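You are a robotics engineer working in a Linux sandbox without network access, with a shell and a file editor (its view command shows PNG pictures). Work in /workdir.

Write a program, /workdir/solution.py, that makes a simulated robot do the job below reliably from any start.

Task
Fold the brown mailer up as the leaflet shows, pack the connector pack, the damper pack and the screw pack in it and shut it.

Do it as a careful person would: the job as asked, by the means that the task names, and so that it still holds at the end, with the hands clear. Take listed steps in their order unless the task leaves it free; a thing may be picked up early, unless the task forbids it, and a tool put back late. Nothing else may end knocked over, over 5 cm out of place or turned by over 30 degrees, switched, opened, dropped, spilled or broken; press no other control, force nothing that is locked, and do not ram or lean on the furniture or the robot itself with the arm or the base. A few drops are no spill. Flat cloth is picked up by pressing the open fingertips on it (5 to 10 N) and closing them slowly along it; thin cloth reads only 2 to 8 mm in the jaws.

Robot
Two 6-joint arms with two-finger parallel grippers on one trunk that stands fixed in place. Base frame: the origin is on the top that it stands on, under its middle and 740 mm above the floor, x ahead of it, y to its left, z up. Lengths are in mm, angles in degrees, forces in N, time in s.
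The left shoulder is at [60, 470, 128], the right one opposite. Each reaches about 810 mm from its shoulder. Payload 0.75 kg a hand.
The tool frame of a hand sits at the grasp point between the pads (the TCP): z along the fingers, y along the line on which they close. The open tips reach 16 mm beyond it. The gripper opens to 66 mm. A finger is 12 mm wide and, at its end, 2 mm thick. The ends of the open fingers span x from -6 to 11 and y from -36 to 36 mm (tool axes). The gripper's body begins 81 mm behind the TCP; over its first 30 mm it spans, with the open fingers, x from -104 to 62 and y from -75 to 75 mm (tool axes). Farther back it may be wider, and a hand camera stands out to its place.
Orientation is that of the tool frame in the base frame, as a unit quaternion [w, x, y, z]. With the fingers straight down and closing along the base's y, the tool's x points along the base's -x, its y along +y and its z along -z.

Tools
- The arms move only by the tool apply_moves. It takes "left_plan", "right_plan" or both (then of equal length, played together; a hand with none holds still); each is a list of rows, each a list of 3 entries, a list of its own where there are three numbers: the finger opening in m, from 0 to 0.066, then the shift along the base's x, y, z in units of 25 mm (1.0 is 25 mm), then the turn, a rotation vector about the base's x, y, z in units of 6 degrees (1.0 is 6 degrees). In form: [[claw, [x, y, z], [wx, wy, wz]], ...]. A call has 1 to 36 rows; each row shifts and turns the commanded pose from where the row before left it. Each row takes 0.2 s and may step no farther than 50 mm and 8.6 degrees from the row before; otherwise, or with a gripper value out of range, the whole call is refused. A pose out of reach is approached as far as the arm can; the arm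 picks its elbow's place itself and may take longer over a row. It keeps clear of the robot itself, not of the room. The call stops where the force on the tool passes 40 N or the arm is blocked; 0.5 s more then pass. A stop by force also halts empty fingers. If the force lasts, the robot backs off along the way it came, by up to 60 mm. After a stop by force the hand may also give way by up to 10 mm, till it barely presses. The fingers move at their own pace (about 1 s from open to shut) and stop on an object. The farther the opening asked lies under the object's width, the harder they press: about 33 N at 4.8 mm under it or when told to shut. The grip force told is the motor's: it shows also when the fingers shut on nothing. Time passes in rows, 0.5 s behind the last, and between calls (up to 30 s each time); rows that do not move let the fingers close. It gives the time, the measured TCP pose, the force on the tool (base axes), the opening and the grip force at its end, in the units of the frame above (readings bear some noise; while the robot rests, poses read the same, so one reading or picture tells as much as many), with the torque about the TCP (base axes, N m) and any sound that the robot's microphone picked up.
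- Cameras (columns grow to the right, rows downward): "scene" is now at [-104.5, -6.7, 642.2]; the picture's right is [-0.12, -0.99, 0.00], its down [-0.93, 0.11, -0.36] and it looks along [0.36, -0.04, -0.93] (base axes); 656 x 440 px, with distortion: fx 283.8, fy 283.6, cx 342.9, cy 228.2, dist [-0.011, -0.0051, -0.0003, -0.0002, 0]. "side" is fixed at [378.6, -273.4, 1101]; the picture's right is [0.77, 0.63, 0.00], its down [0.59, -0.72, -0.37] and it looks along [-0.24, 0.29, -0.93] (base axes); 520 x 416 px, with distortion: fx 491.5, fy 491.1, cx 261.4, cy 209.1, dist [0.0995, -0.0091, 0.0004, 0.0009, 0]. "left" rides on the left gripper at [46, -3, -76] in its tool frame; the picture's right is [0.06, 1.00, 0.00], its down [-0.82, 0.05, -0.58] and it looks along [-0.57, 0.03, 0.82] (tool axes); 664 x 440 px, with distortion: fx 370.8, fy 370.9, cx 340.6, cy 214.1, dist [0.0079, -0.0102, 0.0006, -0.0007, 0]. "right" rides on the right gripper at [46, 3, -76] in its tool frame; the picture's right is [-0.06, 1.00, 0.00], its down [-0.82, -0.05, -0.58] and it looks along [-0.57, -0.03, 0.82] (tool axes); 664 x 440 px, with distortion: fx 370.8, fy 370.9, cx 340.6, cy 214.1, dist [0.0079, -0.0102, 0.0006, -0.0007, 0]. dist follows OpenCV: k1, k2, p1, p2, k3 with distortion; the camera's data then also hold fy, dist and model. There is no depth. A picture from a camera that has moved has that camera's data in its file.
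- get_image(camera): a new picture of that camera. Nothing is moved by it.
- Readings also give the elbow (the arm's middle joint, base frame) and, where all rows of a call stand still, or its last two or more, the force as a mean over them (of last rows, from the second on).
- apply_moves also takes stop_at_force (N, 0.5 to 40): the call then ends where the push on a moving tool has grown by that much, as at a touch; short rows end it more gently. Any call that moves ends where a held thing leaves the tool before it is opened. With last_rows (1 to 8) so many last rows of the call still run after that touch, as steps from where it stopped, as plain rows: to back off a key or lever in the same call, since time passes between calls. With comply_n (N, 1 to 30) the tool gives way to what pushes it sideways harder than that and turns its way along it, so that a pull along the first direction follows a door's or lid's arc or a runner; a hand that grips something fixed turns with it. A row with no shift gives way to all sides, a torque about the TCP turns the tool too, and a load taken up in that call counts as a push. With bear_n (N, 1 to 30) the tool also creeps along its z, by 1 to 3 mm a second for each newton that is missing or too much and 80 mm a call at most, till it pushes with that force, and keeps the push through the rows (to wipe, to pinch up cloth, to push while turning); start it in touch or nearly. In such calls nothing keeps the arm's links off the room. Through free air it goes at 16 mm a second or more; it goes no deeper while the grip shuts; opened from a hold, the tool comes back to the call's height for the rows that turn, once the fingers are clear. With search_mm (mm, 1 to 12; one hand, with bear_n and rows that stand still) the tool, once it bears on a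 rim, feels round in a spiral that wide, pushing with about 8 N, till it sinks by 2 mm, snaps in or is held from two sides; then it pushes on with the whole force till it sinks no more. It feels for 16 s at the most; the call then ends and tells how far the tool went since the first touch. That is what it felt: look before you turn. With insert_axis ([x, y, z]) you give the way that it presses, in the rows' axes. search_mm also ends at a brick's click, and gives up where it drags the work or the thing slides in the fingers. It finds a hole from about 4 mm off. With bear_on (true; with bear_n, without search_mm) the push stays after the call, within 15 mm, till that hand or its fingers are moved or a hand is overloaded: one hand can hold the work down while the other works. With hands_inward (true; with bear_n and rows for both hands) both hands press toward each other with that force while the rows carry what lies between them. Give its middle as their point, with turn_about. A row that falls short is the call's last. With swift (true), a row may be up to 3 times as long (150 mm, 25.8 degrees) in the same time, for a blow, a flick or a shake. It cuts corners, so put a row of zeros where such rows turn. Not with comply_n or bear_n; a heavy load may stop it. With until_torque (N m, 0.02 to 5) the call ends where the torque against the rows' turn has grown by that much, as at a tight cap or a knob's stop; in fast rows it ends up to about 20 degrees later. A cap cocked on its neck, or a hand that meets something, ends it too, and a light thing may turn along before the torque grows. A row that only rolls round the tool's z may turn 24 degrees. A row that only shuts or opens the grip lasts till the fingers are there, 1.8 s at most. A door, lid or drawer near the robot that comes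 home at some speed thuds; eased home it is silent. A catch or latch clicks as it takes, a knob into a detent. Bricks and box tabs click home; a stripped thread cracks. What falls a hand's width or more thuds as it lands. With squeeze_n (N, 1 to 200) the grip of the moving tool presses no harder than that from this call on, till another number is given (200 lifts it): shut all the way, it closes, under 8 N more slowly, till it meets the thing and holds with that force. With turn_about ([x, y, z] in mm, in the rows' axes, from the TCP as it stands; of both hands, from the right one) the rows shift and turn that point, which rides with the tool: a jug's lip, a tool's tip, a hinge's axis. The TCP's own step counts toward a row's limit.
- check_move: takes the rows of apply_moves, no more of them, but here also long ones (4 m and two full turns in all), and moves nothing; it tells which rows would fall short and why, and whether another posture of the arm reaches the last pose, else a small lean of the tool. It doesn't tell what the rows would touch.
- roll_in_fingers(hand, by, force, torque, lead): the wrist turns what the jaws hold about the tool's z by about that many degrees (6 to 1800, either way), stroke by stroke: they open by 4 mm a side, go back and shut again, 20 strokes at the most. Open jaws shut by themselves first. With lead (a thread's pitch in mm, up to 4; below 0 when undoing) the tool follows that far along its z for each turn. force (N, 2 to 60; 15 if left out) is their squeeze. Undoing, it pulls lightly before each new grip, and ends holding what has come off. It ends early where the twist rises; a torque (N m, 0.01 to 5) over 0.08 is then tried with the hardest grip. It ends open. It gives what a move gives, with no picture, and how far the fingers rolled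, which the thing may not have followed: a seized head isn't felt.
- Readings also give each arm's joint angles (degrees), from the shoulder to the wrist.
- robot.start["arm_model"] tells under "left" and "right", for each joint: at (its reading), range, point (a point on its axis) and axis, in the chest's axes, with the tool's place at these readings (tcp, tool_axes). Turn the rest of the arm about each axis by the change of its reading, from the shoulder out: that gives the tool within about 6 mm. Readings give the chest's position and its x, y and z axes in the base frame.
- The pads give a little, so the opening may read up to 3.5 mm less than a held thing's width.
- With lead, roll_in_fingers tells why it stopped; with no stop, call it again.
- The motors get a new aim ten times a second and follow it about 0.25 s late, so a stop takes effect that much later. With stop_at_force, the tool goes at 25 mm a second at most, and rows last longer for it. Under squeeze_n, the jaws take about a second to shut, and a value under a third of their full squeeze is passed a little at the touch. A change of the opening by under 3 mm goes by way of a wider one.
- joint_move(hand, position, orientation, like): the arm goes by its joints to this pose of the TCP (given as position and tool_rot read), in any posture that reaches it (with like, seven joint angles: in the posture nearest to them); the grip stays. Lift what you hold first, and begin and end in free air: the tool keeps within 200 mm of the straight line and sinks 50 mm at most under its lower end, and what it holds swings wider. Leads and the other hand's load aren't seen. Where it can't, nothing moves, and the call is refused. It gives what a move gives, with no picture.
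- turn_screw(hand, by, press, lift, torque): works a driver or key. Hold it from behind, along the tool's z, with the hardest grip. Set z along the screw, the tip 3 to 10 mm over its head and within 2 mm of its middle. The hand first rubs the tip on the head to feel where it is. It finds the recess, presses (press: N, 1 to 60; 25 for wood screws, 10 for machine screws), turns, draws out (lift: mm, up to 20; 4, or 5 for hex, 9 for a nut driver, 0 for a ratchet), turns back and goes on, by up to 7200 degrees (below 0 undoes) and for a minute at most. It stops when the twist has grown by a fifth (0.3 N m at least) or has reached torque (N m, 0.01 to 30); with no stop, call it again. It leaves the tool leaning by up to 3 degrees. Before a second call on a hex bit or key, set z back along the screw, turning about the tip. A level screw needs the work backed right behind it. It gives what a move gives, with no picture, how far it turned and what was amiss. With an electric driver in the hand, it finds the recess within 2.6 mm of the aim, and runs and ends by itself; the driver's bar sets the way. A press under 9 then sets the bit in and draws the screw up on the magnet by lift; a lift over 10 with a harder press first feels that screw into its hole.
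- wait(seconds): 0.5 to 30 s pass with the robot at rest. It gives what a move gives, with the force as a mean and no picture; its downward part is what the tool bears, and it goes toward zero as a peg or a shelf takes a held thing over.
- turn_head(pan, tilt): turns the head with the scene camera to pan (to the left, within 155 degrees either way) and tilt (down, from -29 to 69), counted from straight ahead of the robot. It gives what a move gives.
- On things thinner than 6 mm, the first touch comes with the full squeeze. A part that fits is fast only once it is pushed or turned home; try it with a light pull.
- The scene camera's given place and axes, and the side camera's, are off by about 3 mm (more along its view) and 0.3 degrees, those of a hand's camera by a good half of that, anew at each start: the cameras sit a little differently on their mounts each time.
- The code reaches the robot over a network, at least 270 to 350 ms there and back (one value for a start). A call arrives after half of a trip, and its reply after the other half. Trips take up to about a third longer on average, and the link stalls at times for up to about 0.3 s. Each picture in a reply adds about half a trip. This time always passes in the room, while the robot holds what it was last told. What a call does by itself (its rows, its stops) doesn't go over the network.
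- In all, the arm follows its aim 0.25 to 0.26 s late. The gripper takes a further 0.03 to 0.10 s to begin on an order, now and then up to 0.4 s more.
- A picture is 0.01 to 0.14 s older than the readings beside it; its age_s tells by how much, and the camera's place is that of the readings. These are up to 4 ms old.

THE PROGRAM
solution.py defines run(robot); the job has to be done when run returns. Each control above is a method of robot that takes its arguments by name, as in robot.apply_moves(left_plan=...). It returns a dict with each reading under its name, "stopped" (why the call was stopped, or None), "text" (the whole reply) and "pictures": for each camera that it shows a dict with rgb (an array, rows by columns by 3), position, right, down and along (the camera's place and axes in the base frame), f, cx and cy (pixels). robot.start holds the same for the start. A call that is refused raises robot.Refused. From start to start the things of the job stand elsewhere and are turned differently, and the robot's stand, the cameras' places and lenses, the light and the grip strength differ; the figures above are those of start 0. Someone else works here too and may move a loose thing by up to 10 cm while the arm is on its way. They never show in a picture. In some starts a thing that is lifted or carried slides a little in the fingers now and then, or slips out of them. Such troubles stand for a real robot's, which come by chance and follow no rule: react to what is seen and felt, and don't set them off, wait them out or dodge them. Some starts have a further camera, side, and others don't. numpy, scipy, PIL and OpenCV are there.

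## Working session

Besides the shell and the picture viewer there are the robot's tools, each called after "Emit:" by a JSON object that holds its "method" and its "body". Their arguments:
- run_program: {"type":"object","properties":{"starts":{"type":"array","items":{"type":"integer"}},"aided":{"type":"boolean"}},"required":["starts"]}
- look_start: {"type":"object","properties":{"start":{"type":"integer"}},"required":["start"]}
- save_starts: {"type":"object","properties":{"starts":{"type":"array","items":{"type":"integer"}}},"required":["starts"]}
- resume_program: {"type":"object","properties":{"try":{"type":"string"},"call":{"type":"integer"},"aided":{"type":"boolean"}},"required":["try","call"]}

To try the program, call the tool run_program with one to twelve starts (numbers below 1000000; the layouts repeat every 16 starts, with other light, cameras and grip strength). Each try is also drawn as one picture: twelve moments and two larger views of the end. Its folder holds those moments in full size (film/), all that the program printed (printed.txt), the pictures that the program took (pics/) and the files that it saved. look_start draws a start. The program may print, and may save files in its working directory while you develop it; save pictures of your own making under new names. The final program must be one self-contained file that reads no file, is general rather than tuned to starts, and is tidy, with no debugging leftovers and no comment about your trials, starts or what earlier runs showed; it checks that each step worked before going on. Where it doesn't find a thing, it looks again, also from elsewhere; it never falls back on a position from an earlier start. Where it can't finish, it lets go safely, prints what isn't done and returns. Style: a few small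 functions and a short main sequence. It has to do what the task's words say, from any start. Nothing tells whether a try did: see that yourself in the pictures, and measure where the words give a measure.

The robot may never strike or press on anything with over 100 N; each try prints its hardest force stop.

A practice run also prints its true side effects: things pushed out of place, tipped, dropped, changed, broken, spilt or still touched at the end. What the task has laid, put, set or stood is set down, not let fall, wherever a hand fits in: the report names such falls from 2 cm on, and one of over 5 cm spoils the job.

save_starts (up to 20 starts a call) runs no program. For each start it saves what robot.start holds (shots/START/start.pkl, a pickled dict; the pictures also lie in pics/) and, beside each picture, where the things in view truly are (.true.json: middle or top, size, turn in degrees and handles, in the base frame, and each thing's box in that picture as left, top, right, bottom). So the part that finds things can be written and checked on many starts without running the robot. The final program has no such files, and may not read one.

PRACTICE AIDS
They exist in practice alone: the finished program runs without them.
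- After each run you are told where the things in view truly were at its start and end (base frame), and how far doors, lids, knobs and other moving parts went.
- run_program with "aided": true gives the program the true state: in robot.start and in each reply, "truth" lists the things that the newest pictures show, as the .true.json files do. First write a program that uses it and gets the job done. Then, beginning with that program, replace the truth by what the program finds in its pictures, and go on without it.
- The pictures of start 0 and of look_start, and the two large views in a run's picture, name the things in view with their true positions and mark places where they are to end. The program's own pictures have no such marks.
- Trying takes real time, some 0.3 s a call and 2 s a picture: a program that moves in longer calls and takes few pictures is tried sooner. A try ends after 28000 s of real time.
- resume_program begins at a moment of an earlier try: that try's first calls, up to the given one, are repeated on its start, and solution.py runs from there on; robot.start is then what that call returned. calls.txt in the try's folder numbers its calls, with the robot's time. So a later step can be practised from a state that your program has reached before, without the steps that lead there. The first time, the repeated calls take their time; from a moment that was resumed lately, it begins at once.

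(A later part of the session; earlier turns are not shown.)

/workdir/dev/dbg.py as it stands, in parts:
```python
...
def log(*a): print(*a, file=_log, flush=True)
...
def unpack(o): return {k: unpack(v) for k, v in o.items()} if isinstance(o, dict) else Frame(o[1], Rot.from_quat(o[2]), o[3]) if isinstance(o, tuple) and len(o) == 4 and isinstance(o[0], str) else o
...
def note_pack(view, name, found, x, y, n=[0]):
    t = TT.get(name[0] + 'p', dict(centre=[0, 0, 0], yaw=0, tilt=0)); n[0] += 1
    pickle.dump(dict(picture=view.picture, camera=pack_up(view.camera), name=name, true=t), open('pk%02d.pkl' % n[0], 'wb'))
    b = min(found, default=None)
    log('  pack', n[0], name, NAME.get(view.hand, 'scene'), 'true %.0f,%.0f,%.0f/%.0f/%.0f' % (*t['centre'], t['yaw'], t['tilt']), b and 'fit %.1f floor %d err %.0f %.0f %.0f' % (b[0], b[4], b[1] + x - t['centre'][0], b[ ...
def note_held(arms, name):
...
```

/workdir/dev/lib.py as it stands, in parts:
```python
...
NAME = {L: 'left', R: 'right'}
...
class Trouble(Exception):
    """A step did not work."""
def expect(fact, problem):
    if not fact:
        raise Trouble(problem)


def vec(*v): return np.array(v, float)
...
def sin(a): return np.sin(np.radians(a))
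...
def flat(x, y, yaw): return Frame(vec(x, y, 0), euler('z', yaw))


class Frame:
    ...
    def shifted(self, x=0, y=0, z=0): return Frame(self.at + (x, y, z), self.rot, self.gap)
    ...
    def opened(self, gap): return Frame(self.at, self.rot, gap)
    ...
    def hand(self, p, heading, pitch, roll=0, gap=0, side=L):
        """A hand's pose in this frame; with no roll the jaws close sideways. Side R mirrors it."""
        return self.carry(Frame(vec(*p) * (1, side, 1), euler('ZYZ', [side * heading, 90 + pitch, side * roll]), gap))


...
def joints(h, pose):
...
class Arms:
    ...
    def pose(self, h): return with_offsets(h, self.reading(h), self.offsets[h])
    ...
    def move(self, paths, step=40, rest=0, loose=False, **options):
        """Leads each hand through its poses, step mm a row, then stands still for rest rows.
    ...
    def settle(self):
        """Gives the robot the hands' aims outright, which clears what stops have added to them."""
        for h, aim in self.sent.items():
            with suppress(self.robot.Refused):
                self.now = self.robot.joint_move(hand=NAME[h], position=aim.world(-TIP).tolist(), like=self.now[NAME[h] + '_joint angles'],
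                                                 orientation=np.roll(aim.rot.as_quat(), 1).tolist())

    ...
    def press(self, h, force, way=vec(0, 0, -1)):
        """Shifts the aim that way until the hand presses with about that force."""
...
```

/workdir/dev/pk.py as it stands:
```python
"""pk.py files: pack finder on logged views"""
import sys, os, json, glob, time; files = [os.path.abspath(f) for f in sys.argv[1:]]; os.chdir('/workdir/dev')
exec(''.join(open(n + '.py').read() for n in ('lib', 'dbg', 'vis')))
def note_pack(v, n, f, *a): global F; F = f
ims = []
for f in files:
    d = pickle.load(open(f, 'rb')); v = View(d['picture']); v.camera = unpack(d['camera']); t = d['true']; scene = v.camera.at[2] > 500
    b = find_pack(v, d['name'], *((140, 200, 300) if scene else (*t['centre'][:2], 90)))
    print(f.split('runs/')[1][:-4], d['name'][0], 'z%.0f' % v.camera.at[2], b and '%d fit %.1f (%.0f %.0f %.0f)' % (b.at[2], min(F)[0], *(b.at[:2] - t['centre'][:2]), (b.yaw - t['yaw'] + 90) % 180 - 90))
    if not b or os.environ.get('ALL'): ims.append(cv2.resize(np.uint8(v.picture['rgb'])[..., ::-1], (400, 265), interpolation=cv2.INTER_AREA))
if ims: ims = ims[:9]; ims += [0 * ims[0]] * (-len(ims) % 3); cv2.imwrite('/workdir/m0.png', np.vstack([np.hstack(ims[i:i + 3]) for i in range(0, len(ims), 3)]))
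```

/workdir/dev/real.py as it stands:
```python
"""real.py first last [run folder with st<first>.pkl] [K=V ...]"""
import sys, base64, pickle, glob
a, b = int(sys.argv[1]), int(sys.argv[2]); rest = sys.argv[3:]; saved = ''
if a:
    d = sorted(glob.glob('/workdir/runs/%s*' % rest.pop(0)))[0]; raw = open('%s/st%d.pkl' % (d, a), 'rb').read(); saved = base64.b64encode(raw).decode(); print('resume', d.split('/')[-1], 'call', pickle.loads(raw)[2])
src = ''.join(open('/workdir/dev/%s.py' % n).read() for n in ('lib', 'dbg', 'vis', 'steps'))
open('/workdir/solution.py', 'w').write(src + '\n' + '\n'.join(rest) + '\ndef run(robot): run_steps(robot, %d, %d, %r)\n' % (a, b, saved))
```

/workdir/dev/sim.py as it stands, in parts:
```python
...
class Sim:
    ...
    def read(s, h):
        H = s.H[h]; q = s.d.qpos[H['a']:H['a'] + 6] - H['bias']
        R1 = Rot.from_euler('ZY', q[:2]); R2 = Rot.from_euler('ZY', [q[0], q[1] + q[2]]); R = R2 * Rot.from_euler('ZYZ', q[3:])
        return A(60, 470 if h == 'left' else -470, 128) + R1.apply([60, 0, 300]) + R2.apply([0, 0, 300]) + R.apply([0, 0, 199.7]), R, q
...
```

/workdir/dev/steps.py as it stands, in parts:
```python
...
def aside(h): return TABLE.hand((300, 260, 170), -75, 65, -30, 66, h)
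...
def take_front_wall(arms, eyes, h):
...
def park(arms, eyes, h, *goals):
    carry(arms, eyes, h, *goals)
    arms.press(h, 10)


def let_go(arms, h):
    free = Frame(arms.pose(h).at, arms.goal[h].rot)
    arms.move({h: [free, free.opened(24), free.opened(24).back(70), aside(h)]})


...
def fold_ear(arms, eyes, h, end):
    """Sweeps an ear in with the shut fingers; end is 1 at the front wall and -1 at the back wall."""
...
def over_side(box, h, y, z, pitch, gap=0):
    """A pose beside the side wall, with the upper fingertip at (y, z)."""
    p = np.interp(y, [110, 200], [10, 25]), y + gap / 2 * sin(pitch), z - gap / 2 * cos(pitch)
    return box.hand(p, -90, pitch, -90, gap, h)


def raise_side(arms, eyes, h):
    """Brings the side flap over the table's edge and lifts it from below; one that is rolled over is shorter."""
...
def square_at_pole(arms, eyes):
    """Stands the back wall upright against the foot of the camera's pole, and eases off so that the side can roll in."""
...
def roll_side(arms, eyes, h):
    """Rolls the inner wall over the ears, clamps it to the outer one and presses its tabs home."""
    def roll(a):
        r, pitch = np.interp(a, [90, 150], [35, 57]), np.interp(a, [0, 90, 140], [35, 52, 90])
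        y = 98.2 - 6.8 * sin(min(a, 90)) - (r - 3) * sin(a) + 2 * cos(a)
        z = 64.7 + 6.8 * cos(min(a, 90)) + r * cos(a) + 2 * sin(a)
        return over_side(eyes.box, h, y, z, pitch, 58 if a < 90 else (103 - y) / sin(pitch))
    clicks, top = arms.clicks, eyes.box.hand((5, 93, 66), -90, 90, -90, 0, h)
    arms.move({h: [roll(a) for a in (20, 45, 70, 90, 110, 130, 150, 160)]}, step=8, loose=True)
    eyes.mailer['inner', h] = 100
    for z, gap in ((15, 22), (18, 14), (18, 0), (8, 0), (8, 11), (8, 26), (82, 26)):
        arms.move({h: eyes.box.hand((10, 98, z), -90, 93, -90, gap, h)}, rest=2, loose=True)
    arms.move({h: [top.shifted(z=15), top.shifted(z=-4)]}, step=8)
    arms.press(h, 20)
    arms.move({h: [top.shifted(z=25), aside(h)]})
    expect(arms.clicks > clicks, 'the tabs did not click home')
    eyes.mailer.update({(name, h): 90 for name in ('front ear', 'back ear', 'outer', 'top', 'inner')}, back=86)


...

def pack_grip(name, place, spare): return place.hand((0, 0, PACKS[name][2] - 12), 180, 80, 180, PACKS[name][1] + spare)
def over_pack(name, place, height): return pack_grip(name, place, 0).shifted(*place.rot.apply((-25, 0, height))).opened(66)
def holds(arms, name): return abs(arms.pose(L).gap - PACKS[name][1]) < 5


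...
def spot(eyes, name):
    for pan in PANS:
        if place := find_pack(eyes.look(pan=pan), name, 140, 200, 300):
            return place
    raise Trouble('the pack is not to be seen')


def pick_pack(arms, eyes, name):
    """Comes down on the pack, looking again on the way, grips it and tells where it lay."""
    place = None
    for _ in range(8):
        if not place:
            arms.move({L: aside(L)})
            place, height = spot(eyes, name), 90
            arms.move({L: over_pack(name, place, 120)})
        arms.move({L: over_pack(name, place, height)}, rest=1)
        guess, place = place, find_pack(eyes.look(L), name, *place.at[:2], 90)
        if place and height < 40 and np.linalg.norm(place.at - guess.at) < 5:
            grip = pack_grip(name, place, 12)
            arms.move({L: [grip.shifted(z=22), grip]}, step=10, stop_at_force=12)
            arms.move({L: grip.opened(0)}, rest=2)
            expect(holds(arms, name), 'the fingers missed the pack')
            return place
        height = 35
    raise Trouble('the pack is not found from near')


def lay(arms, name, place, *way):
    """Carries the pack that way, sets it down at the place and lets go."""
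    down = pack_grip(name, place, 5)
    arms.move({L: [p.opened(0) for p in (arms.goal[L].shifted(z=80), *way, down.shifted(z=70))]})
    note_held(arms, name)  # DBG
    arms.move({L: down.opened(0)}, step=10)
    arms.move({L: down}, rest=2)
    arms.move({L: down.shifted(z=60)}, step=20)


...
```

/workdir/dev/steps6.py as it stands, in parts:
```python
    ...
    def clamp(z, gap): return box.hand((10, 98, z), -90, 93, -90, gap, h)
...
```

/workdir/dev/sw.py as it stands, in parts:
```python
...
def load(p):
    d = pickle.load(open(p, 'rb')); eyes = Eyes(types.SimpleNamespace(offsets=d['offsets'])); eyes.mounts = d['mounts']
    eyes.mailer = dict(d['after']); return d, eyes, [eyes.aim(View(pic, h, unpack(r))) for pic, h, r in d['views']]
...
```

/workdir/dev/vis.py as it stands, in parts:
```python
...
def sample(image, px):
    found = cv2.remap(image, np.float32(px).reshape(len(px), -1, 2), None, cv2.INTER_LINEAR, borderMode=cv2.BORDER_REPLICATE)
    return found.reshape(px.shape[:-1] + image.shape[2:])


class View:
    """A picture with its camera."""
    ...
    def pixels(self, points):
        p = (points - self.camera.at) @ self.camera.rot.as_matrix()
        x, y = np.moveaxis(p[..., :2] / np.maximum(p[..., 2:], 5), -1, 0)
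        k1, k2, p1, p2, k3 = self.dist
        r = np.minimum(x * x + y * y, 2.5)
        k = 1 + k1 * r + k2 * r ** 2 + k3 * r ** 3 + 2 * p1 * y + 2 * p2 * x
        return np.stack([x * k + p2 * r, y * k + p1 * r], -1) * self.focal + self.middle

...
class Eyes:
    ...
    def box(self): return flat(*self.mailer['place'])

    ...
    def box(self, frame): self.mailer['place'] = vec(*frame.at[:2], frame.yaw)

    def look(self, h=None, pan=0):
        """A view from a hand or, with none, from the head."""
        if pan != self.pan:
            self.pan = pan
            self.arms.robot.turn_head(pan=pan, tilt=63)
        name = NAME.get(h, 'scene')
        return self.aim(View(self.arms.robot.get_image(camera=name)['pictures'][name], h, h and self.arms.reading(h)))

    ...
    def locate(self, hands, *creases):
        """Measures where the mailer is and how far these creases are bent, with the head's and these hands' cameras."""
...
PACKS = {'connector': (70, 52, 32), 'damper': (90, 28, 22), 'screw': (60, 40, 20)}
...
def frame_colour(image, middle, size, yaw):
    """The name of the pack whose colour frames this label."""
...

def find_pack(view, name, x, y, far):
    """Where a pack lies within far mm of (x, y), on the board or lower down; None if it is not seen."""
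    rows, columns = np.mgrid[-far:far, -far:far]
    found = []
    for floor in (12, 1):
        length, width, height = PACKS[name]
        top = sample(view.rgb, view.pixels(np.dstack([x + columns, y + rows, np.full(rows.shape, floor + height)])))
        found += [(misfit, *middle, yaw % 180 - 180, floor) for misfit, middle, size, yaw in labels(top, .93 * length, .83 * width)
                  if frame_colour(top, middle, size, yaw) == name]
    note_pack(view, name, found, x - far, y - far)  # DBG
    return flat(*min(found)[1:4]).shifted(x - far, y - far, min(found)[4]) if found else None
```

```bash
cd /workdir/dev && cp steps.py steps7.py && python - <<'E'
s=open('steps.py').read()
a=s.index("    clicks, top = arms.clicks"); b=s.index("def pack_grip")
s=s[:a]+'''    clicks = arms.clicks
    arms.move({h: [roll(a) for a in (20, 45, 70, 90, 110, 130, 150, 160)]}, step=8, loose=True)
    eyes.mailer['inner', h] = 100
    for z, gap in ((15, 22), (20, 14), (24, 8), (16, 8), (8, 8), (8, 26), (90, 26)):
        arms.move({h: eyes.box.hand((10, 98, z), -90, 93, -90, gap, h)}, rest=2, loose=True)
    arms.move({h: [over_side(eyes.box, h, 90, 100, 30), over_side(eyes.box, h, 78, 75, 30)]})
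    arms.move({h: over_side(eyes.box, h, 78, 60, 30)}, step=8)
    arms.press(h, 14)
    arms.move({h: [over_side(eyes.box, h, 90, 100, 30), aside(h)]})
    expect(arms.clicks > clicks, 'the tabs did not click home')
    eyes.mailer.update({(name, h): 90 for name in ('front ear', 'back ear', 'outer', 'top', 'inner')}, back=86)


def fold_side(arms, eyes, h):
    eyes.locate(NAME, 'front', 'back', ('outer', h), ('inner', h))
    take_front_wall(arms, eyes, -h)
    if eyes.mailer['outer', h] + eyes.mailer['inner', h] < 30:
        fold_ear(arms, eyes, h, 1)
        fold_ear(arms, eyes, h, -1)
    if eyes.mailer['top', h] < 80:
        raise_side(arms, eyes, h)
        if h == L:
            square_at_pole(arms, eyes)
        roll_side(arms, eyes, h)
    park(arms, eyes, -h, flat(240, -20, 10) if h == L else flat(190, 10, 35))
    let_go(arms, -h)
    arms.settle()


'''+s[b:]
open('steps.py','w').write(s)
E
python real.py 3 4 046_start24 "SNAP=None"
```

```text
resume 046_start24 call 69
```

Emit:
{"method": "resume_program", "body": {"try": "046_start24", "call": 69, "aided": true}}

```text
start 24: the program ran to its end; ended at 348 s after 121 calls; force stops 0; side effects: none; picture: runs/047_start24/film.png
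truly, at the start (base frame, mm): brown mailer middle [175.0, -41.0, 2.0], turned 113.0 degrees; connector pack middle [123.0, 302.0, 28.0], turned 83.0 degrees; brown mailer inside top [172.0, -42.0, 3.0], turned 113.0 degrees; damper pack middle [201.0, 294.0, 23.0], turned 88.0 degrees; screw pack middle [44.0, 310.0, 22.0], turned 78.0 degrees; parts board middle [120.0, 303.0, 6.0], turned 84.0 degrees; brown mailer left inner wall middle [254.0, -224.0, 2.0], turned to 0.0 degrees (shut 90.0, open 0.0); brown mailer right front ear middle [210.0, 106.0, 2.0], turned to -0.0 degrees (shut 90.0, open 0.0); brown mailer left wall top middle [240.0, -192.0, 2.0], turned to 0.0 degrees (shut 90.0, open 0.0); brown mailer right inner wall middle [97.0, 142.0, 2.0], turned to 0.0 degrees (shut 90.0, open 0.0); brown mailer right wall top middle [111.0, 111.0, 2.0], turned to 0.0 degrees (shut 90.0, open 0.0); brown mailer right outer wall middle [124.0, 79.0, 2.0], turned to -0.0 degrees (shut 90.0, open 0.0); brown mailer left outer wall middle [226.0, -160.0, 2.0], turned to -0.0 degrees (shut 90.0, open 0.0); brown mailer left front ear middle [305.0, -117.0, 2.0], turned to -0.0 degrees (shut 90.0, open 0.0); brown mailer front wall middle [258.0, -5.0, 2.0], turned to 0.0 degrees (shut 90.0, open 0.0); brown mailer left back ear middle [141.0, -187.0, 2.0], turned to 0.0 degrees (shut 90.0, open 0.0)
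truly, at the end (base frame, mm): brown mailer middle [187.0, 7.0, 2.0], turned 125.0 degrees; connector pack middle [123.0, 302.0, 28.0], turned 83.0 degrees; brown mailer inside top [184.0, 4.0, 3.0], turned 125.0 degrees; damper pack middle [201.0, 294.0, 23.0], turned 88.0 degrees; screw pack middle [44.0, 310.0, 22.0], turned 78.0 degrees; brown mailer left lid wing middle [183.0, -130.0, 120.0], turned to 0.7 degrees (shut 90.0, open 0.0); brown mailer left wall top middle [241.0, -72.0, 65.0], turned to 88.1 degrees (shut 90.0, open 0.0); brown mailer left back ear middle [212.0, -91.0, 34.0], turned to 89.5 degrees (shut 90.0, open 0.0); brown mailer left outer wall middle [243.0, -74.0, 33.0], turned to 89.5 degrees (shut 90.0, open 0.0); brown mailer left inner wall middle [239.0, -68.0, 34.0], turned to 91.2 degrees (shut 90.0, open 0.0); parts board middle [120.0, 303.0, 6.0], turned 84.0 degrees; brown mailer right front ear middle [160.0, 104.0, 33.0], turned to 89.5 degrees (shut 90.0, open 0.0); brown mailer left front ear middle [269.0, -52.0, 33.0], turned to 89.5 degrees (shut 90.0, open 0.0); brown mailer right wall top middle [132.0, 85.0, 65.0], turned to 88.1 degrees (shut 90.0, open 0.0); brown mailer front wall middle [236.0, 41.0, 33.0], turned to 87.6 degrees (shut 90.0, open 0.0); brown mailer right outer wall middle [130.0, 88.0, 33.0], turned to 89.5 degrees (shut 90.0, open 0.0)
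truly, parts that move: brown mailer left inner wall turns from 90 (shut) to 0 (open) degrees: 0 at the start, 0 to 110.4 on the way, 91.2 at the end; brown mailer right front ear turns from 90 (shut) to 0 (open) degrees: -0 at the start, -1 to 162.4 on the way, 89.5 at the end; brown mailer left wall top turns from 90 (shut) to 0 (open) degrees: 0 at the start, 0 to 98.1 on the way, 88.1 at the end; brown mailer right inner wall turns from 90 (shut) to 0 (open) degrees: 0 at the start, 0 to 109.5 on the way, 91.3 at the end; brown mailer right wall top turns from 90 (shut) to 0 (open) degrees: 0 at the start, 0 to 97.5 on the way, 88.1 at the end; brown mailer right outer wall turns from 90 (shut) to 0 (open) degrees: -0 at the start, -0.7 to 90.4 on the way, 89.5 at the end; brown mailer left outer wall turns from 90 (shut) to 0 (open) degrees: -0 at the start, -0 to 90.4 on the way, 89.5 at the end; brown mailer left front ear turns from 90 (shut) to 0 (open) degrees: -0 at the start, -1.1 to 161.4 on the way, 89.5 at the end
```

```bash
cd /workdir/runs && cat > /workdir/dev/roll.sh <<'E'
#!/bin/bash
# roll.sh run: the log of roll_side
for d in /workdir/runs/$1*; do echo "-- ${d##*/}"; grep -A${2:-15} -E ' g3[1-4] .*wt=' $d/log.txt | grep -v 'left the tool' | sed -E 's/ box=[^ ]*//; s/ r[0-9]+ / /' | cut -c1-130; done
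E
chmod +x /workdir/dev/roll.sh; /workdir/dev/roll.sh 047
```

```text
-- 047_start24
213 l(10 87 19) e(1 -2 8) F(1 -1 3) g32 | Liw=57 Lwt=98 tabL(64.5 6.7)
215 l(11 92 21) e(-1 -7 6) F(1 -2 0) g25 | Liw=77 Lwt=86 tabL(73.5 5.2)
216 l(9 95 18) e(-1 -3 3) F(0 -3 3) g22 | Liw=91 Lwt=78 tabL(80.0 4.4)
218 l(9 96 20) e(-2 -3 0) F(1 -1 0) g17 | Liw=106 Lwt=70 tabL(87.2 4.3)
218 l(8 96 20) e(-2 -2 0) F(0 0 -1) g14 |
220 l(8 97 21) e(-1 -1 -3) F(-1 -1 0) g9 | Liw=110 tabL(91.8 4.0)
221 l(8 97 20) e(-1 -1 4) F(-2 1 6) g9 | Liw=108 Lwt=72 tabL(91.8 3.8)
223 l(8 97 19) e(-1 -1 11) F(-5 4 16) g9 | Liw=103 Lwt=77 tabL(91.8 3.2)
225 l(8 97 19) e(-1 -1 11) F(-2 1 0) g26 | Liw=101 tabL(90.7 3.2)
227 l(9 100 85) e(0 2 -5) F(0 -1 -2) g26 | 
230 l(7 77 74) e(-3 -1 -1) F(0 0 1) g0 |  tabL(90.8 3.2)
   !! heard: click, click
232 l(7 76 66) e(-2 -3 6) F(-3 3 8) g0 | Liw=98 Lwt=82 tabL(90.7 2.6)
232 l(7 76 66) e(-2 -3 8) F(-5 5 11) g0 | 
--
317 r(17 -83 14) e(1 2 2) F(2 2 3) g32 | Riw=58 Rwt=98 tabR(65.6 6.2)
318 r(17 -88 16) e(-1 7 1) F(2 1 -1) g25 | Riw=81 Rwt=84 tabR(75.3 5.0)
320 r(17 -93 15) e(-1 3 0) F(4 3 1) g22 | Riw=97 Rwt=75 tabR(82.4 4.4)
321 r(17 -91 16) e(-4 4 -4) F(2 2 -6) g15 | Riw=103 Rwt=71 tabR(85.5 4.3)
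323 r(16 -95 17) e(-3 1 -7) F(0 2 -6) g9 | Riw=110 tabR(91.8 4.1)
324 r(17 -94 15) e(-1 1 -1) F(2 1 6) g9 | tabR(91.8 4.0)
   !! heard: click, click
325 r(17 -94 14) e(0 1 6) F(-4 -1 15) g9 | Riw=101 Rwt=80 tabR(91.9 2.9)
329 r(17 -93 14) e(0 2 6) F(1 1 0) g26 |  tabR(90.6 3.0)
330 r(17 -93 87) e(0 2 -3) F(1 0 -2) g26 | 
333 r(17 -77 75) e(0 -2 0) F(1 0 1) g0 | 
335 r(18 -75 65) e(1 0 5) F(-3 -3 11) g0 | Riw=98 tabR(90.7 2.7)
336 r(18 -75 65) e(1 0 7) F(-3 -4 11) g0 | 
337 r(18 -75 64) e(1 0 8) F(-5 -5 14) g0 | Riw=92 Rwt=88 tabR(91.7 1.9)
339 r(-65 -185 169) e(0 -1 -1) F(3 0 0) g66 |  tabR(90.6 1.9)
```

```bash
cd /workdir/dev && python - <<'E'
s=open('steps.py').read()
a=s.index("    clicks = arms.clicks"); b=s.index("def fold_side")
s=s[:a]+'''    def clamp(*stages):
        for z, gap in stages:
            arms.move({h: eyes.box.hand((10, 98, z), -90, 93, -90, gap, h)}, rest=2, loose=True)
    clicks, above = arms.clicks, over_side(eyes.box, h, 90, 100, 30)
    arms.move({h: [roll(a) for a in (20, 45, 70, 90, 110, 130, 150, 160)]}, step=8, loose=True)
    eyes.mailer['inner', h] = 100
    clamp((15, 22), (20, 14), (26, 8), (13, 8))
    arms.press(h, 22)
    clamp((12, 26), (90, 26))
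    arms.move({h: [above, over_side(eyes.box, h, 78, 75, 30)]})
    arms.move({h: over_side(eyes.box, h, 78, 59, 30)}, step=8)
    arms.press(h, 16)
    arms.move({h: [above, aside(h)]})
    expect(arms.clicks > clicks, 'the tabs did not click home')
    eyes.mailer.update({(name, h): 90 for name in ('front ear', 'back ear', 'outer', 'top', 'inner')}, back=86)


'''+s[b:]
open('steps.py','w').write(s)
E
ls /workdir/runs/*/pk*.pkl | wc -l; python pk.py /workdir/runs/*/pk*.pkl | awk '{printf "%s; ", $0} NR%3==0{print ""}' | sed 's/_start/./g; s/\/pk/ /g'
```

```text
123
035.0 01 c z643 12 fit 1.3 (-1 -6 -0); 035.0 02 c z218 None; 035.0 03 c z643 1 fit 1.5 (3 -1 -0); 
035.0 04 c z207 None; 035.0 05 c z643 12 fit 1.4 (-1 -6 -0); 035.0 06 c z218 None; 
035.0 07 c z643 12 fit 1.4 (-1 -6 -0); 035.0 08 c z218 None; 035.0 09 c z643 1 fit 1.4 (3 -1 -0); 
035.0 10 c z206 None; 035.0 11 c z643 12 fit 1.3 (-1 -6 -0); 035.0 12 c z218 None; 
035.0 13 c z643 12 fit 1.5 (-1 -6 -0); 035.0 14 c z218 None; 035.0 15 c z643 1 fit 1.5 (3 -1 -0); 
035.0 16 c z207 None; 035.15 01 c z642 1 fit 1.6 (10 1 -0); 035.15 02 c z221 None; 
035.15 03 c z642 1 fit 1.6 (10 1 -0); 035.15 04 c z221 None; 035.15 05 c z642 1 fit 1.6 (10 1 -0); 
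035.15 06 c z219 None; 035.15 07 c z642 1 fit 1.7 (10 1 -0); 035.15 08 c z219 None; 
035.15 09 c z642 1 fit 1.4 (10 1 -0); 035.15 10 c z220 None; 035.15 11 c z642 1 fit 1.3 (10 1 -0); 
035.15 12 c z218 None; 035.15 13 c z642 1 fit 1.7 (10 1 -0); 035.15 14 c z220 None; 
035.15 15 c z642 1 fit 1.4 (10 1 -0); 035.15 16 c z219 None; 037.15 01 c z642 1 fit 1.6 (9 1 -1); 
037.15 02 c z211 12 fit 5.9 (3 -1 0); 037.15 03 c z166 12 fit 5.2 (3 -1 0); 037.15 04 c z197 12 fit 8.4 (5 3 0); 
037.15 05 d z642 12 fit 5.2 (3 -4 -0); 037.15 06 d z211 12 fit 4.5 (5 0 0); 037.15 07 d z145 12 fit 5.7 (5 -1 -0); 
037.15 08 d z156 12 fit 5.6 (5 -1 -0); 037.15 09 d z197 1 fit 4.6 (4 2 0); 037.15 10 s z642 12 fit 2.7 (5 -2 0); 
037.15 11 s z211 12 fit 5.2 (3 -1 1); 037.15 12 s z155 12 fit 4.4 (3 0 0); 037.15 13 s z196 1 fit 4.2 (3 1 -1); 
037.2 01 c z642 12 fit 1.6 (-3 -4 1); 037.2 02 c z219 12 fit 5.1 (-7 -3 1); 037.2 03 c z164 12 fit 4.6 (-7 -3 1); 
037.2 04 c z196 12 fit 8.7 (-1 0 0); 037.2 05 d z642 1 fit 2.5 (2 2 0); 037.2 06 d z198 1 fit 2.0 (-3 -5 1); 
037.2 07 d z154 12 fit 3.3 (-5 -1 0); 037.2 08 d z196 1 fit 3.9 (-3 -2 0); 037.2 09 s z642 12 fit 2.0 (-2 -3 0); 
037.2 10 s z208 12 fit 4.7 (-6 -3 0); 037.2 11 s z154 None; 037.2 12 s z642 12 fit 2.4 (-3 -4 -0); 
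037.2 13 s z208 12 fit 4.6 (-6 -2 1); 037.2 14 s z154 12 fit 3.8 (-6 -2 1); 037.2 15 s z196 1 fit 4.3 (-4 -1 -0); 
038.10 01 c z643 1 fit 1.6 (6 4 -1); 038.10 02 c z208 12 fit 5.9 (0 0 -1); 038.10 03 c z164 12 fit 10.4 (0 0 4); 
038.10 04 c z191 1 fit 7.2 (1 3 1); 038.10 05 d z643 1 fit 1.1 (8 5 -1); 038.10 06 d z198 12 fit 1.3 (2 0 -1); 
038.10 07 d z155 12 fit 4.5 (4 0 -1); 038.10 08 d z194 1 fit 6.4 (2 2 1); 038.10 09 s z643 12 fit 1.9 (2 -1 -0); 
038.10 10 s z207 12 fit 2.2 (2 -0 0); 038.10 11 s z150 12 fit 5.6 (3 -1 -0); 038.10 12 s z191 1 fit 3.9 (4 1 -0); 
038.2 01 c z642 12 fit 1.4 (-4 -4 1); 038.2 02 c z218 12 fit 4.5 (-7 -3 1); 038.2 03 c z163 12 fit 4.4 (-7 -3 1); 
038.2 04 c z191 1 fit 5.2 (-5 1 1); 038.2 05 d z642 1 fit 2.1 (1 2 -0); 038.2 06 d z197 12 fit 2.4 (-5 -1 1); 
038.2 07 d z153 12 fit 3.8 (-5 -1 0); 038.2 08 d z196 1 fit 6.9 (-4 -1 1); 038.2 09 s z642 12 fit 2.5 (-3 -3 -0); 
038.2 10 s z206 12 fit 3.7 (-5 -2 0); 038.2 11 s z150 12 fit 3.5 (-6 -2 1); 038.2 12 s z191 1 fit 4.1 (-2 -2 -0); 
046.21 01 c z645 12 fit 1.7 (-8 -3 0); 046.21 02 c z215 12 fit 7.1 (-11 -1 0); 046.21 03 c z160 12 fit 12.7 (-9 -1 -0); 
046.21 04 c z189 1 fit 6.6 (-11 2 1); 046.21 05 d z645 1 fit 2.3 (-4 3 0); 046.21 06 d z196 12 fit 3.6 (-10 -2 0); 
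046.21 07 d z151 None; 046.21 08 d z645 1 fit 2.3 (-4 3 0); 046.21 09 d z195 12 fit 3.5 (-10 -1 0); 
046.21 10 d z141 None; 046.21 11 d z151 None; 046.21 12 d z645 1 fit 2.3 (-4 3 0); 
046.21 13 d z194 1 fit 4.3 (-10 -8 0); 046.21 14 d z150 None; 046.21 15 d z645 12 fit 1.8 (-10 -2 0); 
046.21 16 d z206 12 fit 2.7 (-10 -1 0); 046.21 17 d z645 12 fit 2.5 (-10 -2 0); 046.21 18 d z206 12 fit 1.9 (-10 -1 0); 
046.21 19 d z150 None; 046.21 20 d z193 1 fit 6.2 (-11 1 -0); 046.21 21 s z645 12 fit 2.6 (-7 -3 -0); 
046.21 22 s z204 12 fit 5.5 (-7 -3 -0); 046.21 23 s z149 12 fit 3.1 (-8 -2 1); 046.21 24 s z189 1 fit 3.7 (-10 -1 -0); 
046.24 01 c z647 12 fit 1.2 (0 -2 1); 046.24 02 c z214 12 fit 5.2 (-2 1 1); 046.24 03 c z158 12 fit 8.8 (-1 -1 5); 
046.24 04 c z184 1 fit 4.9 (1 3 1); 046.24 05 d z647 1 fit 1.2 (6 4 0); 046.24 06 d z192 12 fit 4.5 (0 1 0); 
046.24 07 d z146 None; 046.24 08 d z647 1 fit 1.8 (6 4 0); 046.24 09 d z192 12 fit 4.1 (-0 1 1); 
046.24 10 d z147 None; 046.24 11 d z188 1 fit 6.8 (2 1 0); 046.24 12 s z647 12 fit 3.0 (2 -3 1); 
046.24 13 s z200 12 fit 4.5 (2 0 1); 046.24 14 s z143 12 fit 3.6 (2 0 1); 046.24 15 s z184 12 fit 4.1 (6 0 0); 
```

```bash
cd /workdir/dev && cat > t3.py <<'E'
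import sys, os; files = [os.path.abspath(f) for f in sys.argv[1:]]; os.chdir('/workdir/dev')
exec(''.join(open(n + '.py').read() for n in ('lib', 'dbg', 'vis')))
ims=[]
for f in files:
    d = pickle.load(open(f, 'rb')); v = View(d['picture']); v.camera = unpack(d['camera']); t = d['true']
    rows, columns = np.mgrid[-65:65, -50:50]
    top = sample(v.rgb, v.pixels(np.dstack([t['centre'][0] + columns, t['centre'][1] + rows, np.full(rows.shape, 12 + PACKS[d['name']][2])])))
    white = np.clip(2 * top.min(2) - top.max(2),0,255)
    ims.append(cv2.resize(np.vstack([np.uint8(top[...,::-1]), cv2.applyColorMap(np.uint8(white), cv2.COLORMAP_JET)]), None, fx=2, fy=2, interpolation=cv2.INTER_NEAREST))
cv2.imwrite('/workdir/m1.png', np.hstack(ims))
E
R=/workdir/runs; python t3.py $R/037_start2/pk11.pkl $R/046_start21/pk03.pkl $R/046_start21/pk07.pkl $R/046_start24/pk03.pkl $R/046_start24/pk07.pkl $R/038_start10/pk03.pkl
```

```text
(no output)
```

View /workdir/m1.png

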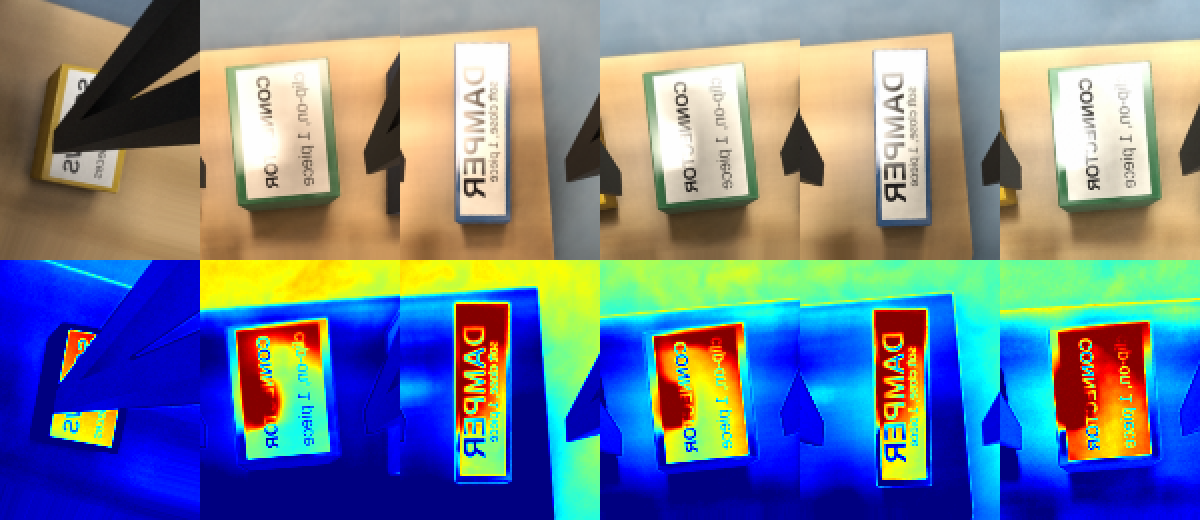

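```bash
cd /workdir/dev && cat > t4.py <<'E'
import sys, os, glob; os.chdir('/workdir/dev')
exec(''.join(open(n + '.py').read() for n in ('lib', 'dbg', 'vis')))
def note_pack(v, n, f, *a): global F; F = f
D=[]
for f in sorted(glob.glob('/workdir/runs/*/pk*.pkl')):
    if '035_' in f or '037_start2/pk11' in f: continue
    d = pickle.load(open(f, 'rb')); v = View(d['picture']); v.camera = unpack(d['camera']); D.append((f,d,v))
def mk(k, size, lo, hi):
    def labels(image, length, width):
        white = 2 * image.min(2) - image.max(2)
        white = white - k * cv2.blur(cv2.dilate(white, np.ones((size, size))), (size, size))
        for level in range(lo, hi, 6):
            for blob in cv2.findContours(np.uint8(white > level), cv2.RETR_LIST, cv2.CHAIN_APPROX_SIMPLE)[0]:
                middle, (a, b), yaw = cv2.minAreaRect(blob)
                a, b, yaw = (a, b, yaw) if a > b else (b, a, yaw + 90)
                misfit = abs(a - length) + abs(b - width) + 50 * (1 - cv2.contourArea(cv2.convexHull(blob)) / (a * b + 1))
                if misfit < 14:
                    yield misfit, middle, vec(a, b), yaw
    return labels
import time
for cfg in ((0,3,12,220),(.6,15,-80,90),(.8,15,-110,45),(1,15,-150,-5),(.8,25,-110,45),(1,25,-150,-5)):
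    labels=mk(*cfg); res={}; t0=time.time()
    for f,d,v in D:
        t=d['true']; z=v.camera.at[2]; scene=z>500; floor=12 if t['centre'][2]-PACKS[d['name']][2]/2>8 else 1
        b = find_pack(v, d['name'], *((140, 200, 300) if scene else (*t['centre'][:2], 90)))
        res.setdefault('scene' if scene else 'box' if floor==1 else 'high' if z>180 else 'low',[]).append((0,min(F)[0],abs((b.yaw - t['yaw'] + 90) % 180 - 90),b.at[2]!=floor, np.linalg.norm(b.at[:2]-t['centre'][:2])) if b else (1,)+(np.nan,)*4)
    print(cfg, '%.1fs'%(time.time()-t0))
    for k,r in res.items(): r=np.array(r); print('   %-5s n%d miss %d fit %.1f/%.1f yaw %.1f floorwrong %d dist %.0f'%(k,len(r),r[:,0].sum(),np.nanmean(r[:,1]),np.nanmax(r[:,1]),np.nanmax(r[:,2]),np.nansum(r[:,3]),np.nanmax(r[:,4])))
E
python t4.py
```

```text
(0, 3, 12, 220) 11.4s
   scene n24 miss 0 fit 2.1/5.2 yaw 1.0 floorwrong 10 dist 10
   high  n24 miss 0 fit 4.1/7.1 yaw 1.3 floorwrong 2 dist 13
   low   n24 miss 7 fit 5.5/12.7 yaw 5.1 floorwrong 0 dist 9
   box   n18 miss 0 fit 5.6/8.7 yaw 1.3 floorwrong 3 dist 12
(0.6, 15, -80, 90) 12.6s
   scene n24 miss 0 fit 1.7/3.0 yaw 1.0 floorwrong 11 dist 10
   high  n24 miss 0 fit 3.6/7.0 yaw 1.4 floorwrong 1 dist 13
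   low   n24 miss 3 fit 4.6/11.4 yaw 88.0 floorwrong 1 dist 90
   box   n18 miss 0 fit 5.1/8.5 yaw 1.7 floorwrong 2 dist 12
(0.8, 15, -110, 45) 12.7s
   scene n24 miss 0 fit 1.9/3.0 yaw 1.0 floorwrong 11 dist 10
   high  n24 miss 0 fit 3.4/7.5 yaw 3.0 floorwrong 1 dist 14
   low   n24 miss 3 fit 4.0/10.2 yaw 3.1 floorwrong 0 dist 10
   box   n18 miss 0 fit 5.1/8.4 yaw 1.7 floorwrong 2 dist 12
(1, 15, -150, -5) 11.8s
   scene n24 miss 0 fit 2.1/3.9 yaw 2.0 floorwrong 13 dist 10
   high  n24 miss 0 fit 3.3/7.5 yaw 3.0 floorwrong 3 dist 14
   low   n24 miss 2 fit 3.9/10.2 yaw 3.1 floorwrong 0 dist 10
   box   n18 miss 0 fit 5.0/8.4 yaw 1.7 floorwrong 2 dist 12
(0.8, 25, -110, 45) 14.2s
   scene n24 miss 0 fit 1.7/2.8 yaw 1.1 floorwrong 12 dist 10
   high  n24 miss 0 fit 3.6/8.5 yaw 1.2 floorwrong 1 dist 14
   low   n24 miss 3 fit 5.4/12.7 yaw 90.0 floorwrong 1 dist 91
   box   n18 miss 0 fit 5.2/8.6 yaw 1.7 floorwrong 2 dist 12
(1, 25, -150, -5) 13.9s
   scene n24 miss 0 fit 1.9/3.1 yaw 1.0 floorwrong 13 dist 10
   high  n24 miss 0 fit 3.6/8.7 yaw 78.5 floorwrong 2 dist 64
   low   n24 miss 1 fit 5.3/12.8 yaw 90.0 floorwrong 2 dist 91
   box   n18 miss 0 fit 5.1/8.7 yaw 1.7 floorwrong 2 dist 12
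```

```bash
cd /workdir/dev && cat > t5.py <<'E'
import sys, os, glob, json; os.chdir('/workdir/dev')
exec(''.join(open(n + '.py').read() for n in ('lib', 'dbg', 'vis', 'steps')))
for n in range(16):
    T={}
    for f in glob.glob('/workdir/shots/%d/pics/*.true.json'%n):
        d=json.load(open(f)); d = d if isinstance(d,list) else d.get('things', d)
        for t in d: T[t['name']]=t
    out=[]
    for name in PACKS:
        t=T[name+' pack']; place=flat(*t['centre'][:2], t['yaw']%180-180).shifted(z=12)
        qs=[]
        for pitch in (80,72):
            g=place.hand((0,0,8),180,pitch,180)
            qs.append(min((lambda q:q[1]*abs(sin(q[0])))(joints(L,p)) for p in (g,g.shifted(z=80),g.shifted(*place.rot.apply((-25,0,90))),g.shifted(*place.rot.apply((-25,0,120))))))
        out.append('%s %3d,%3d/%4d q %d %d q6 %d'%(name[0],*t['centre'][:2],place.yaw,*qs, joints(L,g)[5]))
    print(n,' | '.join(out))
E
python t5.py
```

```text
0 c 107,291/ -77 q -27 -21 q6 0 | d 183,309/ -72 q -20 -15 q6 11 | s  30,272/ -82 q -25 -19 q6 -9
1 c 141,334/ -94 q -30 -26 q6 19 | d 220,330/ -89 q -16 -14 q6 29 | s  62,338/ -99 q -40 -33 q6 5
2 c 116,256/ -74 q -20 -14 q6 0 | d 191,279/ -69 q -15 -11 q6 8 | s  40,232/ -79 q -17 -11 q6 -9
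3 c 126,269/ -81 q -22 -16 q6 5 | d 204,282/ -76 q -14 -10 q6 14 | s  48,256/ -86 q -22 -16 q6 -4
4 c 136,288/ -85 q -24 -18 q6 10 | d 215,297/ -80 q -14 -11 q6 19 | s  58,279/ -89 q -27 -20 q6 0
5 c 135,282/ -95 q -23 -18 q6 16 | d 214,277/ -89 q -13 -9 q6 24 | s  56,288/-100 q -29 -22 q6 5
6 c 130,284/ -96 q -24 -19 q6 15 | d 209,277/ -91 q -14 -10 q6 24 | s  52,291/-101 q -29 -23 q6 4
7 c 130,287/ -94 q -25 -19 q6 14 | d 209,284/ -89 q -14 -11 q6 23 | s  51,291/ -99 q -29 -23 q6 3
8 c 123,302/ -97 q -28 -23 q6 15 | d 201,294/ -92 q -16 -13 q6 25 | s  44,310/-102 q -33 -26 q6 3
9 c 141,306/ -99 q -27 -22 q6 20 | d 219,295/ -94 q -14 -11 q6 29 | s  63,317/-104 q -35 -28 q6 8
10 c 158,262/ -94 q -18 -13 q6 18 | d 236,257/ -89 q -8 -5 q6 25 | s  79,267/ -99 q -24 -18 q6 8
11 c 100,315/ -91 q -33 -27 q6 8 | d 179,315/ -86 q -22 -18 q6 19 | s  21,314/ -96 q -32 -26 q6 -4
12 c 119,284/ -59 q -25 -19 q6 -7 | d 186,326/ -53 q -20 -15 q6 3 | s  53,242/ -64 q -20 -14 q6 -17
13 c 148,281/ -72 q -21 -16 q6 4 | d 223,308/ -66 q -14 -10 q6 13 | s  74,255/ -77 q -22 -16 q6 -5
14 c 124,289/ -61 q -25 -19 q6 -5 | d 192,328/ -56 q -19 -15 q6 5 | s  55,249/ -66 q -21 -15 q6 -15
15 c 207,286/ -82 q -15 -11 q6 19 | d 285,298/ -77 q -6 -3 q6 26 | s 129,273/ -87 q -22 -16 q6 9
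```

```bash
cd /workdir/dev && python - <<'E'
s=open('vis.py').read()
a=s.index("def find_pack")
s=s[:a]+'''def find_pack(view, name, x, y, far):
    """Where a pack lies within far mm of (x, y), about as high as the board; None if it is not seen."""
    length, width, height = PACKS[name]
    rows, columns = np.mgrid[-far:far, -far:far]
    top = sample(view.rgb, view.pixels(np.dstack([x + columns, y + rows, np.full(rows.shape, 8 + height)])))
    found = [(misfit, *middle, yaw % 180 - 180) for misfit, middle, size, yaw in labels(top, .93 * length, .83 * width)
             if frame_colour(top, middle, size, yaw) == name]
    note_pack(view, name, found, x - far, y - far)  # DBG
    return flat(*min(found)[1:]).shifted(x - far, y - far, 8) if found else None
'''
open('vis.py','w').write(s)
s=open('dbg.py').read()
s=s.replace("'fit %.1f floor %d err %.0f %.0f %.0f' % (b[0], b[4], ","'fit %.1f err %.0f %.0f %.0f' % (b[0], ")
open('dbg.py','w').write(s)
s=open('steps.py').read()
s=s.replace("else flat(190, 10, 35))","else flat(210, -20, 35))").replace("- 12), 180, 80, 180,","- 12), 180, 66, 180,")
a=s.index("def pick_pack"); b=s.index("def lay(")
s=s[:a]+'''def approach(arms, eyes, name):
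    """Comes down over the pack until two looks from the hand agree on where it lies."""
    place = None
    for _ in range(8):
        if not place:
            arms.move({L: aside(L)})
            place, height = spot(eyes, name), 105
        arms.move({L: over_pack(name, place, height)}, rest=1)
        guess, place = place, find_pack(eyes.look(L), name, *place.at[:2], 90)
        if place and height < 100 and np.linalg.norm(place.at - guess.at) < 5:
            return place
        height = 85
    raise Trouble('the pack is not found from near')


def pick_pack(arms, eyes, name):
    """Feels on both sides of the pack for what it lies on, grips it near its top and tells where it lay."""
    place = approach(arms, eyes, name)
    grip = pack_grip(name, place, 12)
    arms.move({L: [grip.shifted(z=28), grip.shifted(z=19 - grip.at[2])]}, step=10, stop_at_force=12)
    arms.press(L, 9)
    place.at[2] = arms.pose(L).at[2] - 2
    log('  floor', place.at)  # DBG
    arms.move({L: pack_grip(name, place, 12)})
    arms.move({L: arms.goal[L].opened(0)}, rest=2)
    expect(holds(arms, name), 'the fingers missed the pack')
    return place


'''+s[b:]
open('steps.py','w').write(s)
E
sed -i 's/^for cfg in .*/for cfg in ((0,3,12,220),):/' t4.py; python t4.py; python real.py 0 9 "SNAP=None"
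```

```text
(0, 3, 12, 220) 7.0s
   scene n24 miss 0 fit 2.2/5.6 yaw 1.1 floorwrong 24 dist 8
   high  n24 miss 1 fit 5.8/9.7 yaw 3.0 floorwrong 23 dist 12
   low   n24 miss 6 fit 7.7/11.9 yaw 5.1 floorwrong 18 dist 10
   box   n18 miss 0 fit 6.5/9.2 yaw 1.3 floorwrong 18 dist 12
```

```bash
cd /workdir/dev && cat > t6.py <<'E'
import sys, os, glob; os.chdir('/workdir/dev')
exec(''.join(open(n + '.py').read() for n in ('lib', 'dbg', 'vis')))
for f in sorted(glob.glob('/workdir/runs/%s/pk*.pkl' % sys.argv[1])):
    if '035_' in f or '037_start2/pk11' in f: continue
    d = pickle.load(open(f, 'rb')); v = View(d['picture']); v.camera = unpack(d['camera']); t=d['true']; name=d['name']
    if not 175<v.camera.at[2]<300 or t['centre'][2]-PACKS[name][2]/2<8: continue
    length, width, height = PACKS[name]; far=90; x,y=t['centre'][:2]
    rows, columns = np.mgrid[-far:far, -far:far]
    top = sample(v.rgb, v.pixels(np.dstack([x + columns, y + rows, np.full(rows.shape, 8 + height)])))
    c=sorted([(m,frame_colour(top,mid,s,yaw),*(s-(.93*length,.83*width))) for m,mid,s,yaw in labels(top,.93*length,.83*width) if np.hypot(mid[0]-far,mid[1]-far)<20])
    print(f[14:-4],name[0],'z%d'%v.camera.at[2],len(c),''.join(k[1][0] for k in c),c and np.round([c[0][0],*c[0][2:]],1))
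E
python t6.py '*'
```

```text
037_start15/pk02 c z211 11 ccccccccccc [8.4 2.2 4.1]
037_start15/pk06 d z210 12 ddddddsssssd [5.7 1.2 2. ]
037_start15/pk11 s z210 16 ssssssssssssssss [6.3 0.2 1.8]
037_start2/pk02 c z218 15 ccccccccccccccc [6.6 0.6 3.3]
037_start2/pk06 d z198 15 ddddddddddddddd [ 1.  -0.1 -0. ]
037_start2/pk10 s z207 14 ssssssssssssss [6.7 1.3 1.9]
037_start2/pk13 s z207 19 sssssssssssssssssss [5.6 0.9 1.9]
038_start10/pk02 c z208 16 cccccccccccccccc [8.6 3.  3.9]
038_start10/pk06 d z197 15 dddddddddssssss [ 1.3  0.3 -0.2]
038_start10/pk10 s z206 23 sssssssssssssssssssssss [ 2.7  1.4 -0.2]
038_start2/pk02 c z218 16 cccccccccccccccc [ 4.8 -0.   3.2]
038_start2/pk06 d z197 17 dddddddddddddddds [ 1.   0.  -0.5]
038_start2/pk10 s z205 21 sssssssssssssssssssss [5.7 1.1 1.9]
046_start21/pk02 c z215 15 ccccccccccccccc [9.7 3.4 4.2]
046_start21/pk06 d z195 20 ssssssssssssssssssss [ 6.1 -0.7  2.8]
046_start21/pk09 d z194 22 ddddssdssssssdssssssss [ 5.8 -2.7  1.8]
046_start21/pk13 d z193 23 sddssssssdssssddsssssss [5.9 0.3 2.8]
046_start21/pk16 d z206 22 ddddddddsssdssssssdsss [3.8 2.3 0.8]
046_start21/pk18 d z205 20 ddddddddddssssssssss [5.8 2.3 1.8]
046_start21/pk22 s z204 25 sssssssssssssssssssssssss [7.4 1.6 2.3]
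046_start24/pk02 c z214 13 ccccccccccccc [7.8 2.2 3.5]
046_start24/pk06 d z191 20 ddddddddddddddddddds [7.  2.7 1.7]
046_start24/pk09 d z192 20 dddddddddddsssssssss [6.4 2.8 1.6]
046_start24/pk13 s z200 18 ssssssssssssssssss [6.  1.7 1.9]
```

```bash
cd /workdir/dev && cat > t7.py <<'E'
import sys, os, glob; os.chdir('/workdir/dev')
exec(''.join(open(n + '.py').read() for n in ('lib', 'dbg', 'vis')))
np.set_printoptions(precision=0)
S={}
for f in sorted(glob.glob('/workdir/runs/%s/pk*.pkl' % sys.argv[1])):
    if '035_' in f or '037_start2/pk11' in f: continue
    d = pickle.load(open(f, 'rb')); v = View(d['picture']); v.camera = unpack(d['camera']); t=d['true']; name=d['name']; z=v.camera.at[2]
    kind='scene' if z>500 else 'box' if t['centre'][2]-PACKS[name][2]/2<8 else 'high' if z>175 else 'low'
    length, width, height = PACKS[name]; x,y,far=(140,200,300) if kind=='scene' else (*t['centre'][:2],90)
    rows, columns = np.mgrid[-far:far, -far:far]
    top = sample(v.rgb, v.pixels(np.dstack([x + columns, y + rows, np.full(rows.shape, 9 + height)])))
    for m,mid,s,yaw in labels(top,.93*length,.85*width):
        true=np.hypot(mid[0]-far+x-t['centre'][0],mid[1]-far+y-t['centre'][1])<20
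        def patch(margin): return cv2.fillConvexPoly(np.zeros(top.shape[:2], np.uint8), np.int32(cv2.boxPoints((mid, tuple(s + margin), yaw)).round()), 1) > 0
        frame, label = (c / (c.sum(1, keepdims=True) + 30) for c in (top[patch(5) & ~patch(-1)], top[patch(-4)]))
        S.setdefault((name[0],kind,true),[]).append([m]+[1000*np.percentile((frame-np.median(label,0))@h,p) for p in (80,92) for h in ((-.4,.8,-.4),(-.7,0,.7))])
for k in sorted(S): a=np.array(S[k]); print(k,len(a),'min',a.min(0),'med',np.median(a,0),'max',a.max(0))
E
python t7.py '*'
```

```text
('c', 'box', np.False_) 1 min [13. -0.  6.  1.  8.] med [13. -0.  6.  1.  8.] max [13. -0.  6.  1.  8.]
('c', 'box', np.True_) 181 min [   5.    4. -130.   16. -121.] med [  8.  48. -27.  60. -15.] max [11. 80. 12. 90. 19.]
('c', 'high', np.True_) 102 min [  4.  50. -41.  72. -22.] med [ 8. 75.  6. 99. 16.] max [ 14.  88.  23. 104.  32.]
('c', 'low', np.True_) 56 min [ 6. 33.  6. 79. 21.] med [ 10.  79.  23. 104.  35.] max [ 14.  85.  32. 110.  42.]
('c', 'scene', np.True_) 142 min [  1.  28. -23.  36. -18.] med [ 6. 62.  6. 73.  9.] max [14. 91. 16. 97. 20.]
('d', 'box', np.True_) 177 min [   4.   -3. -134.   -1. -132.] med [ 8.  3. 31.  4. 82.] max [ 14.   9. 127.  11. 155.]
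('d', 'high', np.True_) 220 min [  1. -11. -76.  -8. -24.] med [  8.   2.  44.   9. 109.] max [ 14.  17. 148.  22. 182.]
('d', 'low', np.True_) 136 min [  2.  -9. -67.  -5.  61.] med [ 11.   2.  36.   6. 125.] max [ 14.  11. 150.  17. 176.]
('d', 'scene', np.False_) 5 min [ 12.   2. -16.   3.   1.] med [ 13.   2. -12.   5.   2.] max [13.  3. -2.  5.  4.]
('d', 'scene', np.True_) 161 min [ 1. -3. 39. -2. 49.] med [ 6. -1. 64.  0. 78.] max [ 13.   6.  84.   7. 111.]
('s', 'box', np.True_) 188 min [   3.   42. -144.   48. -139.] med [   5.   51. -104.   56.  -85.] max [ 13.  54. -43.  59. -20.]
('s', 'high', np.False_) 1 min [13.  2.  3.  8. 15.] med [13.  2.  3.  8. 15.] max [13.  2.  3.  8. 15.]
('s', 'high', np.True_) 138 min [  3.  22. -94.  31. -85.] med [  6.  38. -71.  53. -57.] max [ 14.  55. -31.  61. -12.]
('s', 'low', np.True_) 96 min [  3.  30. -82.  39. -69.] med [  6.  45. -71.  58. -57.] max [ 14.  58. -50.  72.  -4.]
('s', 'scene', np.False_) 24 min [ 11.  -3. -79.  -1. -75.] med [13. -0. 44.  0. 47.] max [14. 36. 58. 43. 61.]
('s', 'scene', np.True_) 164 min [   3.   14. -132.   17. -126.] med [  6.  28. -80.  32. -68.] max [ 14.  44. -32.  48. -24.]
```

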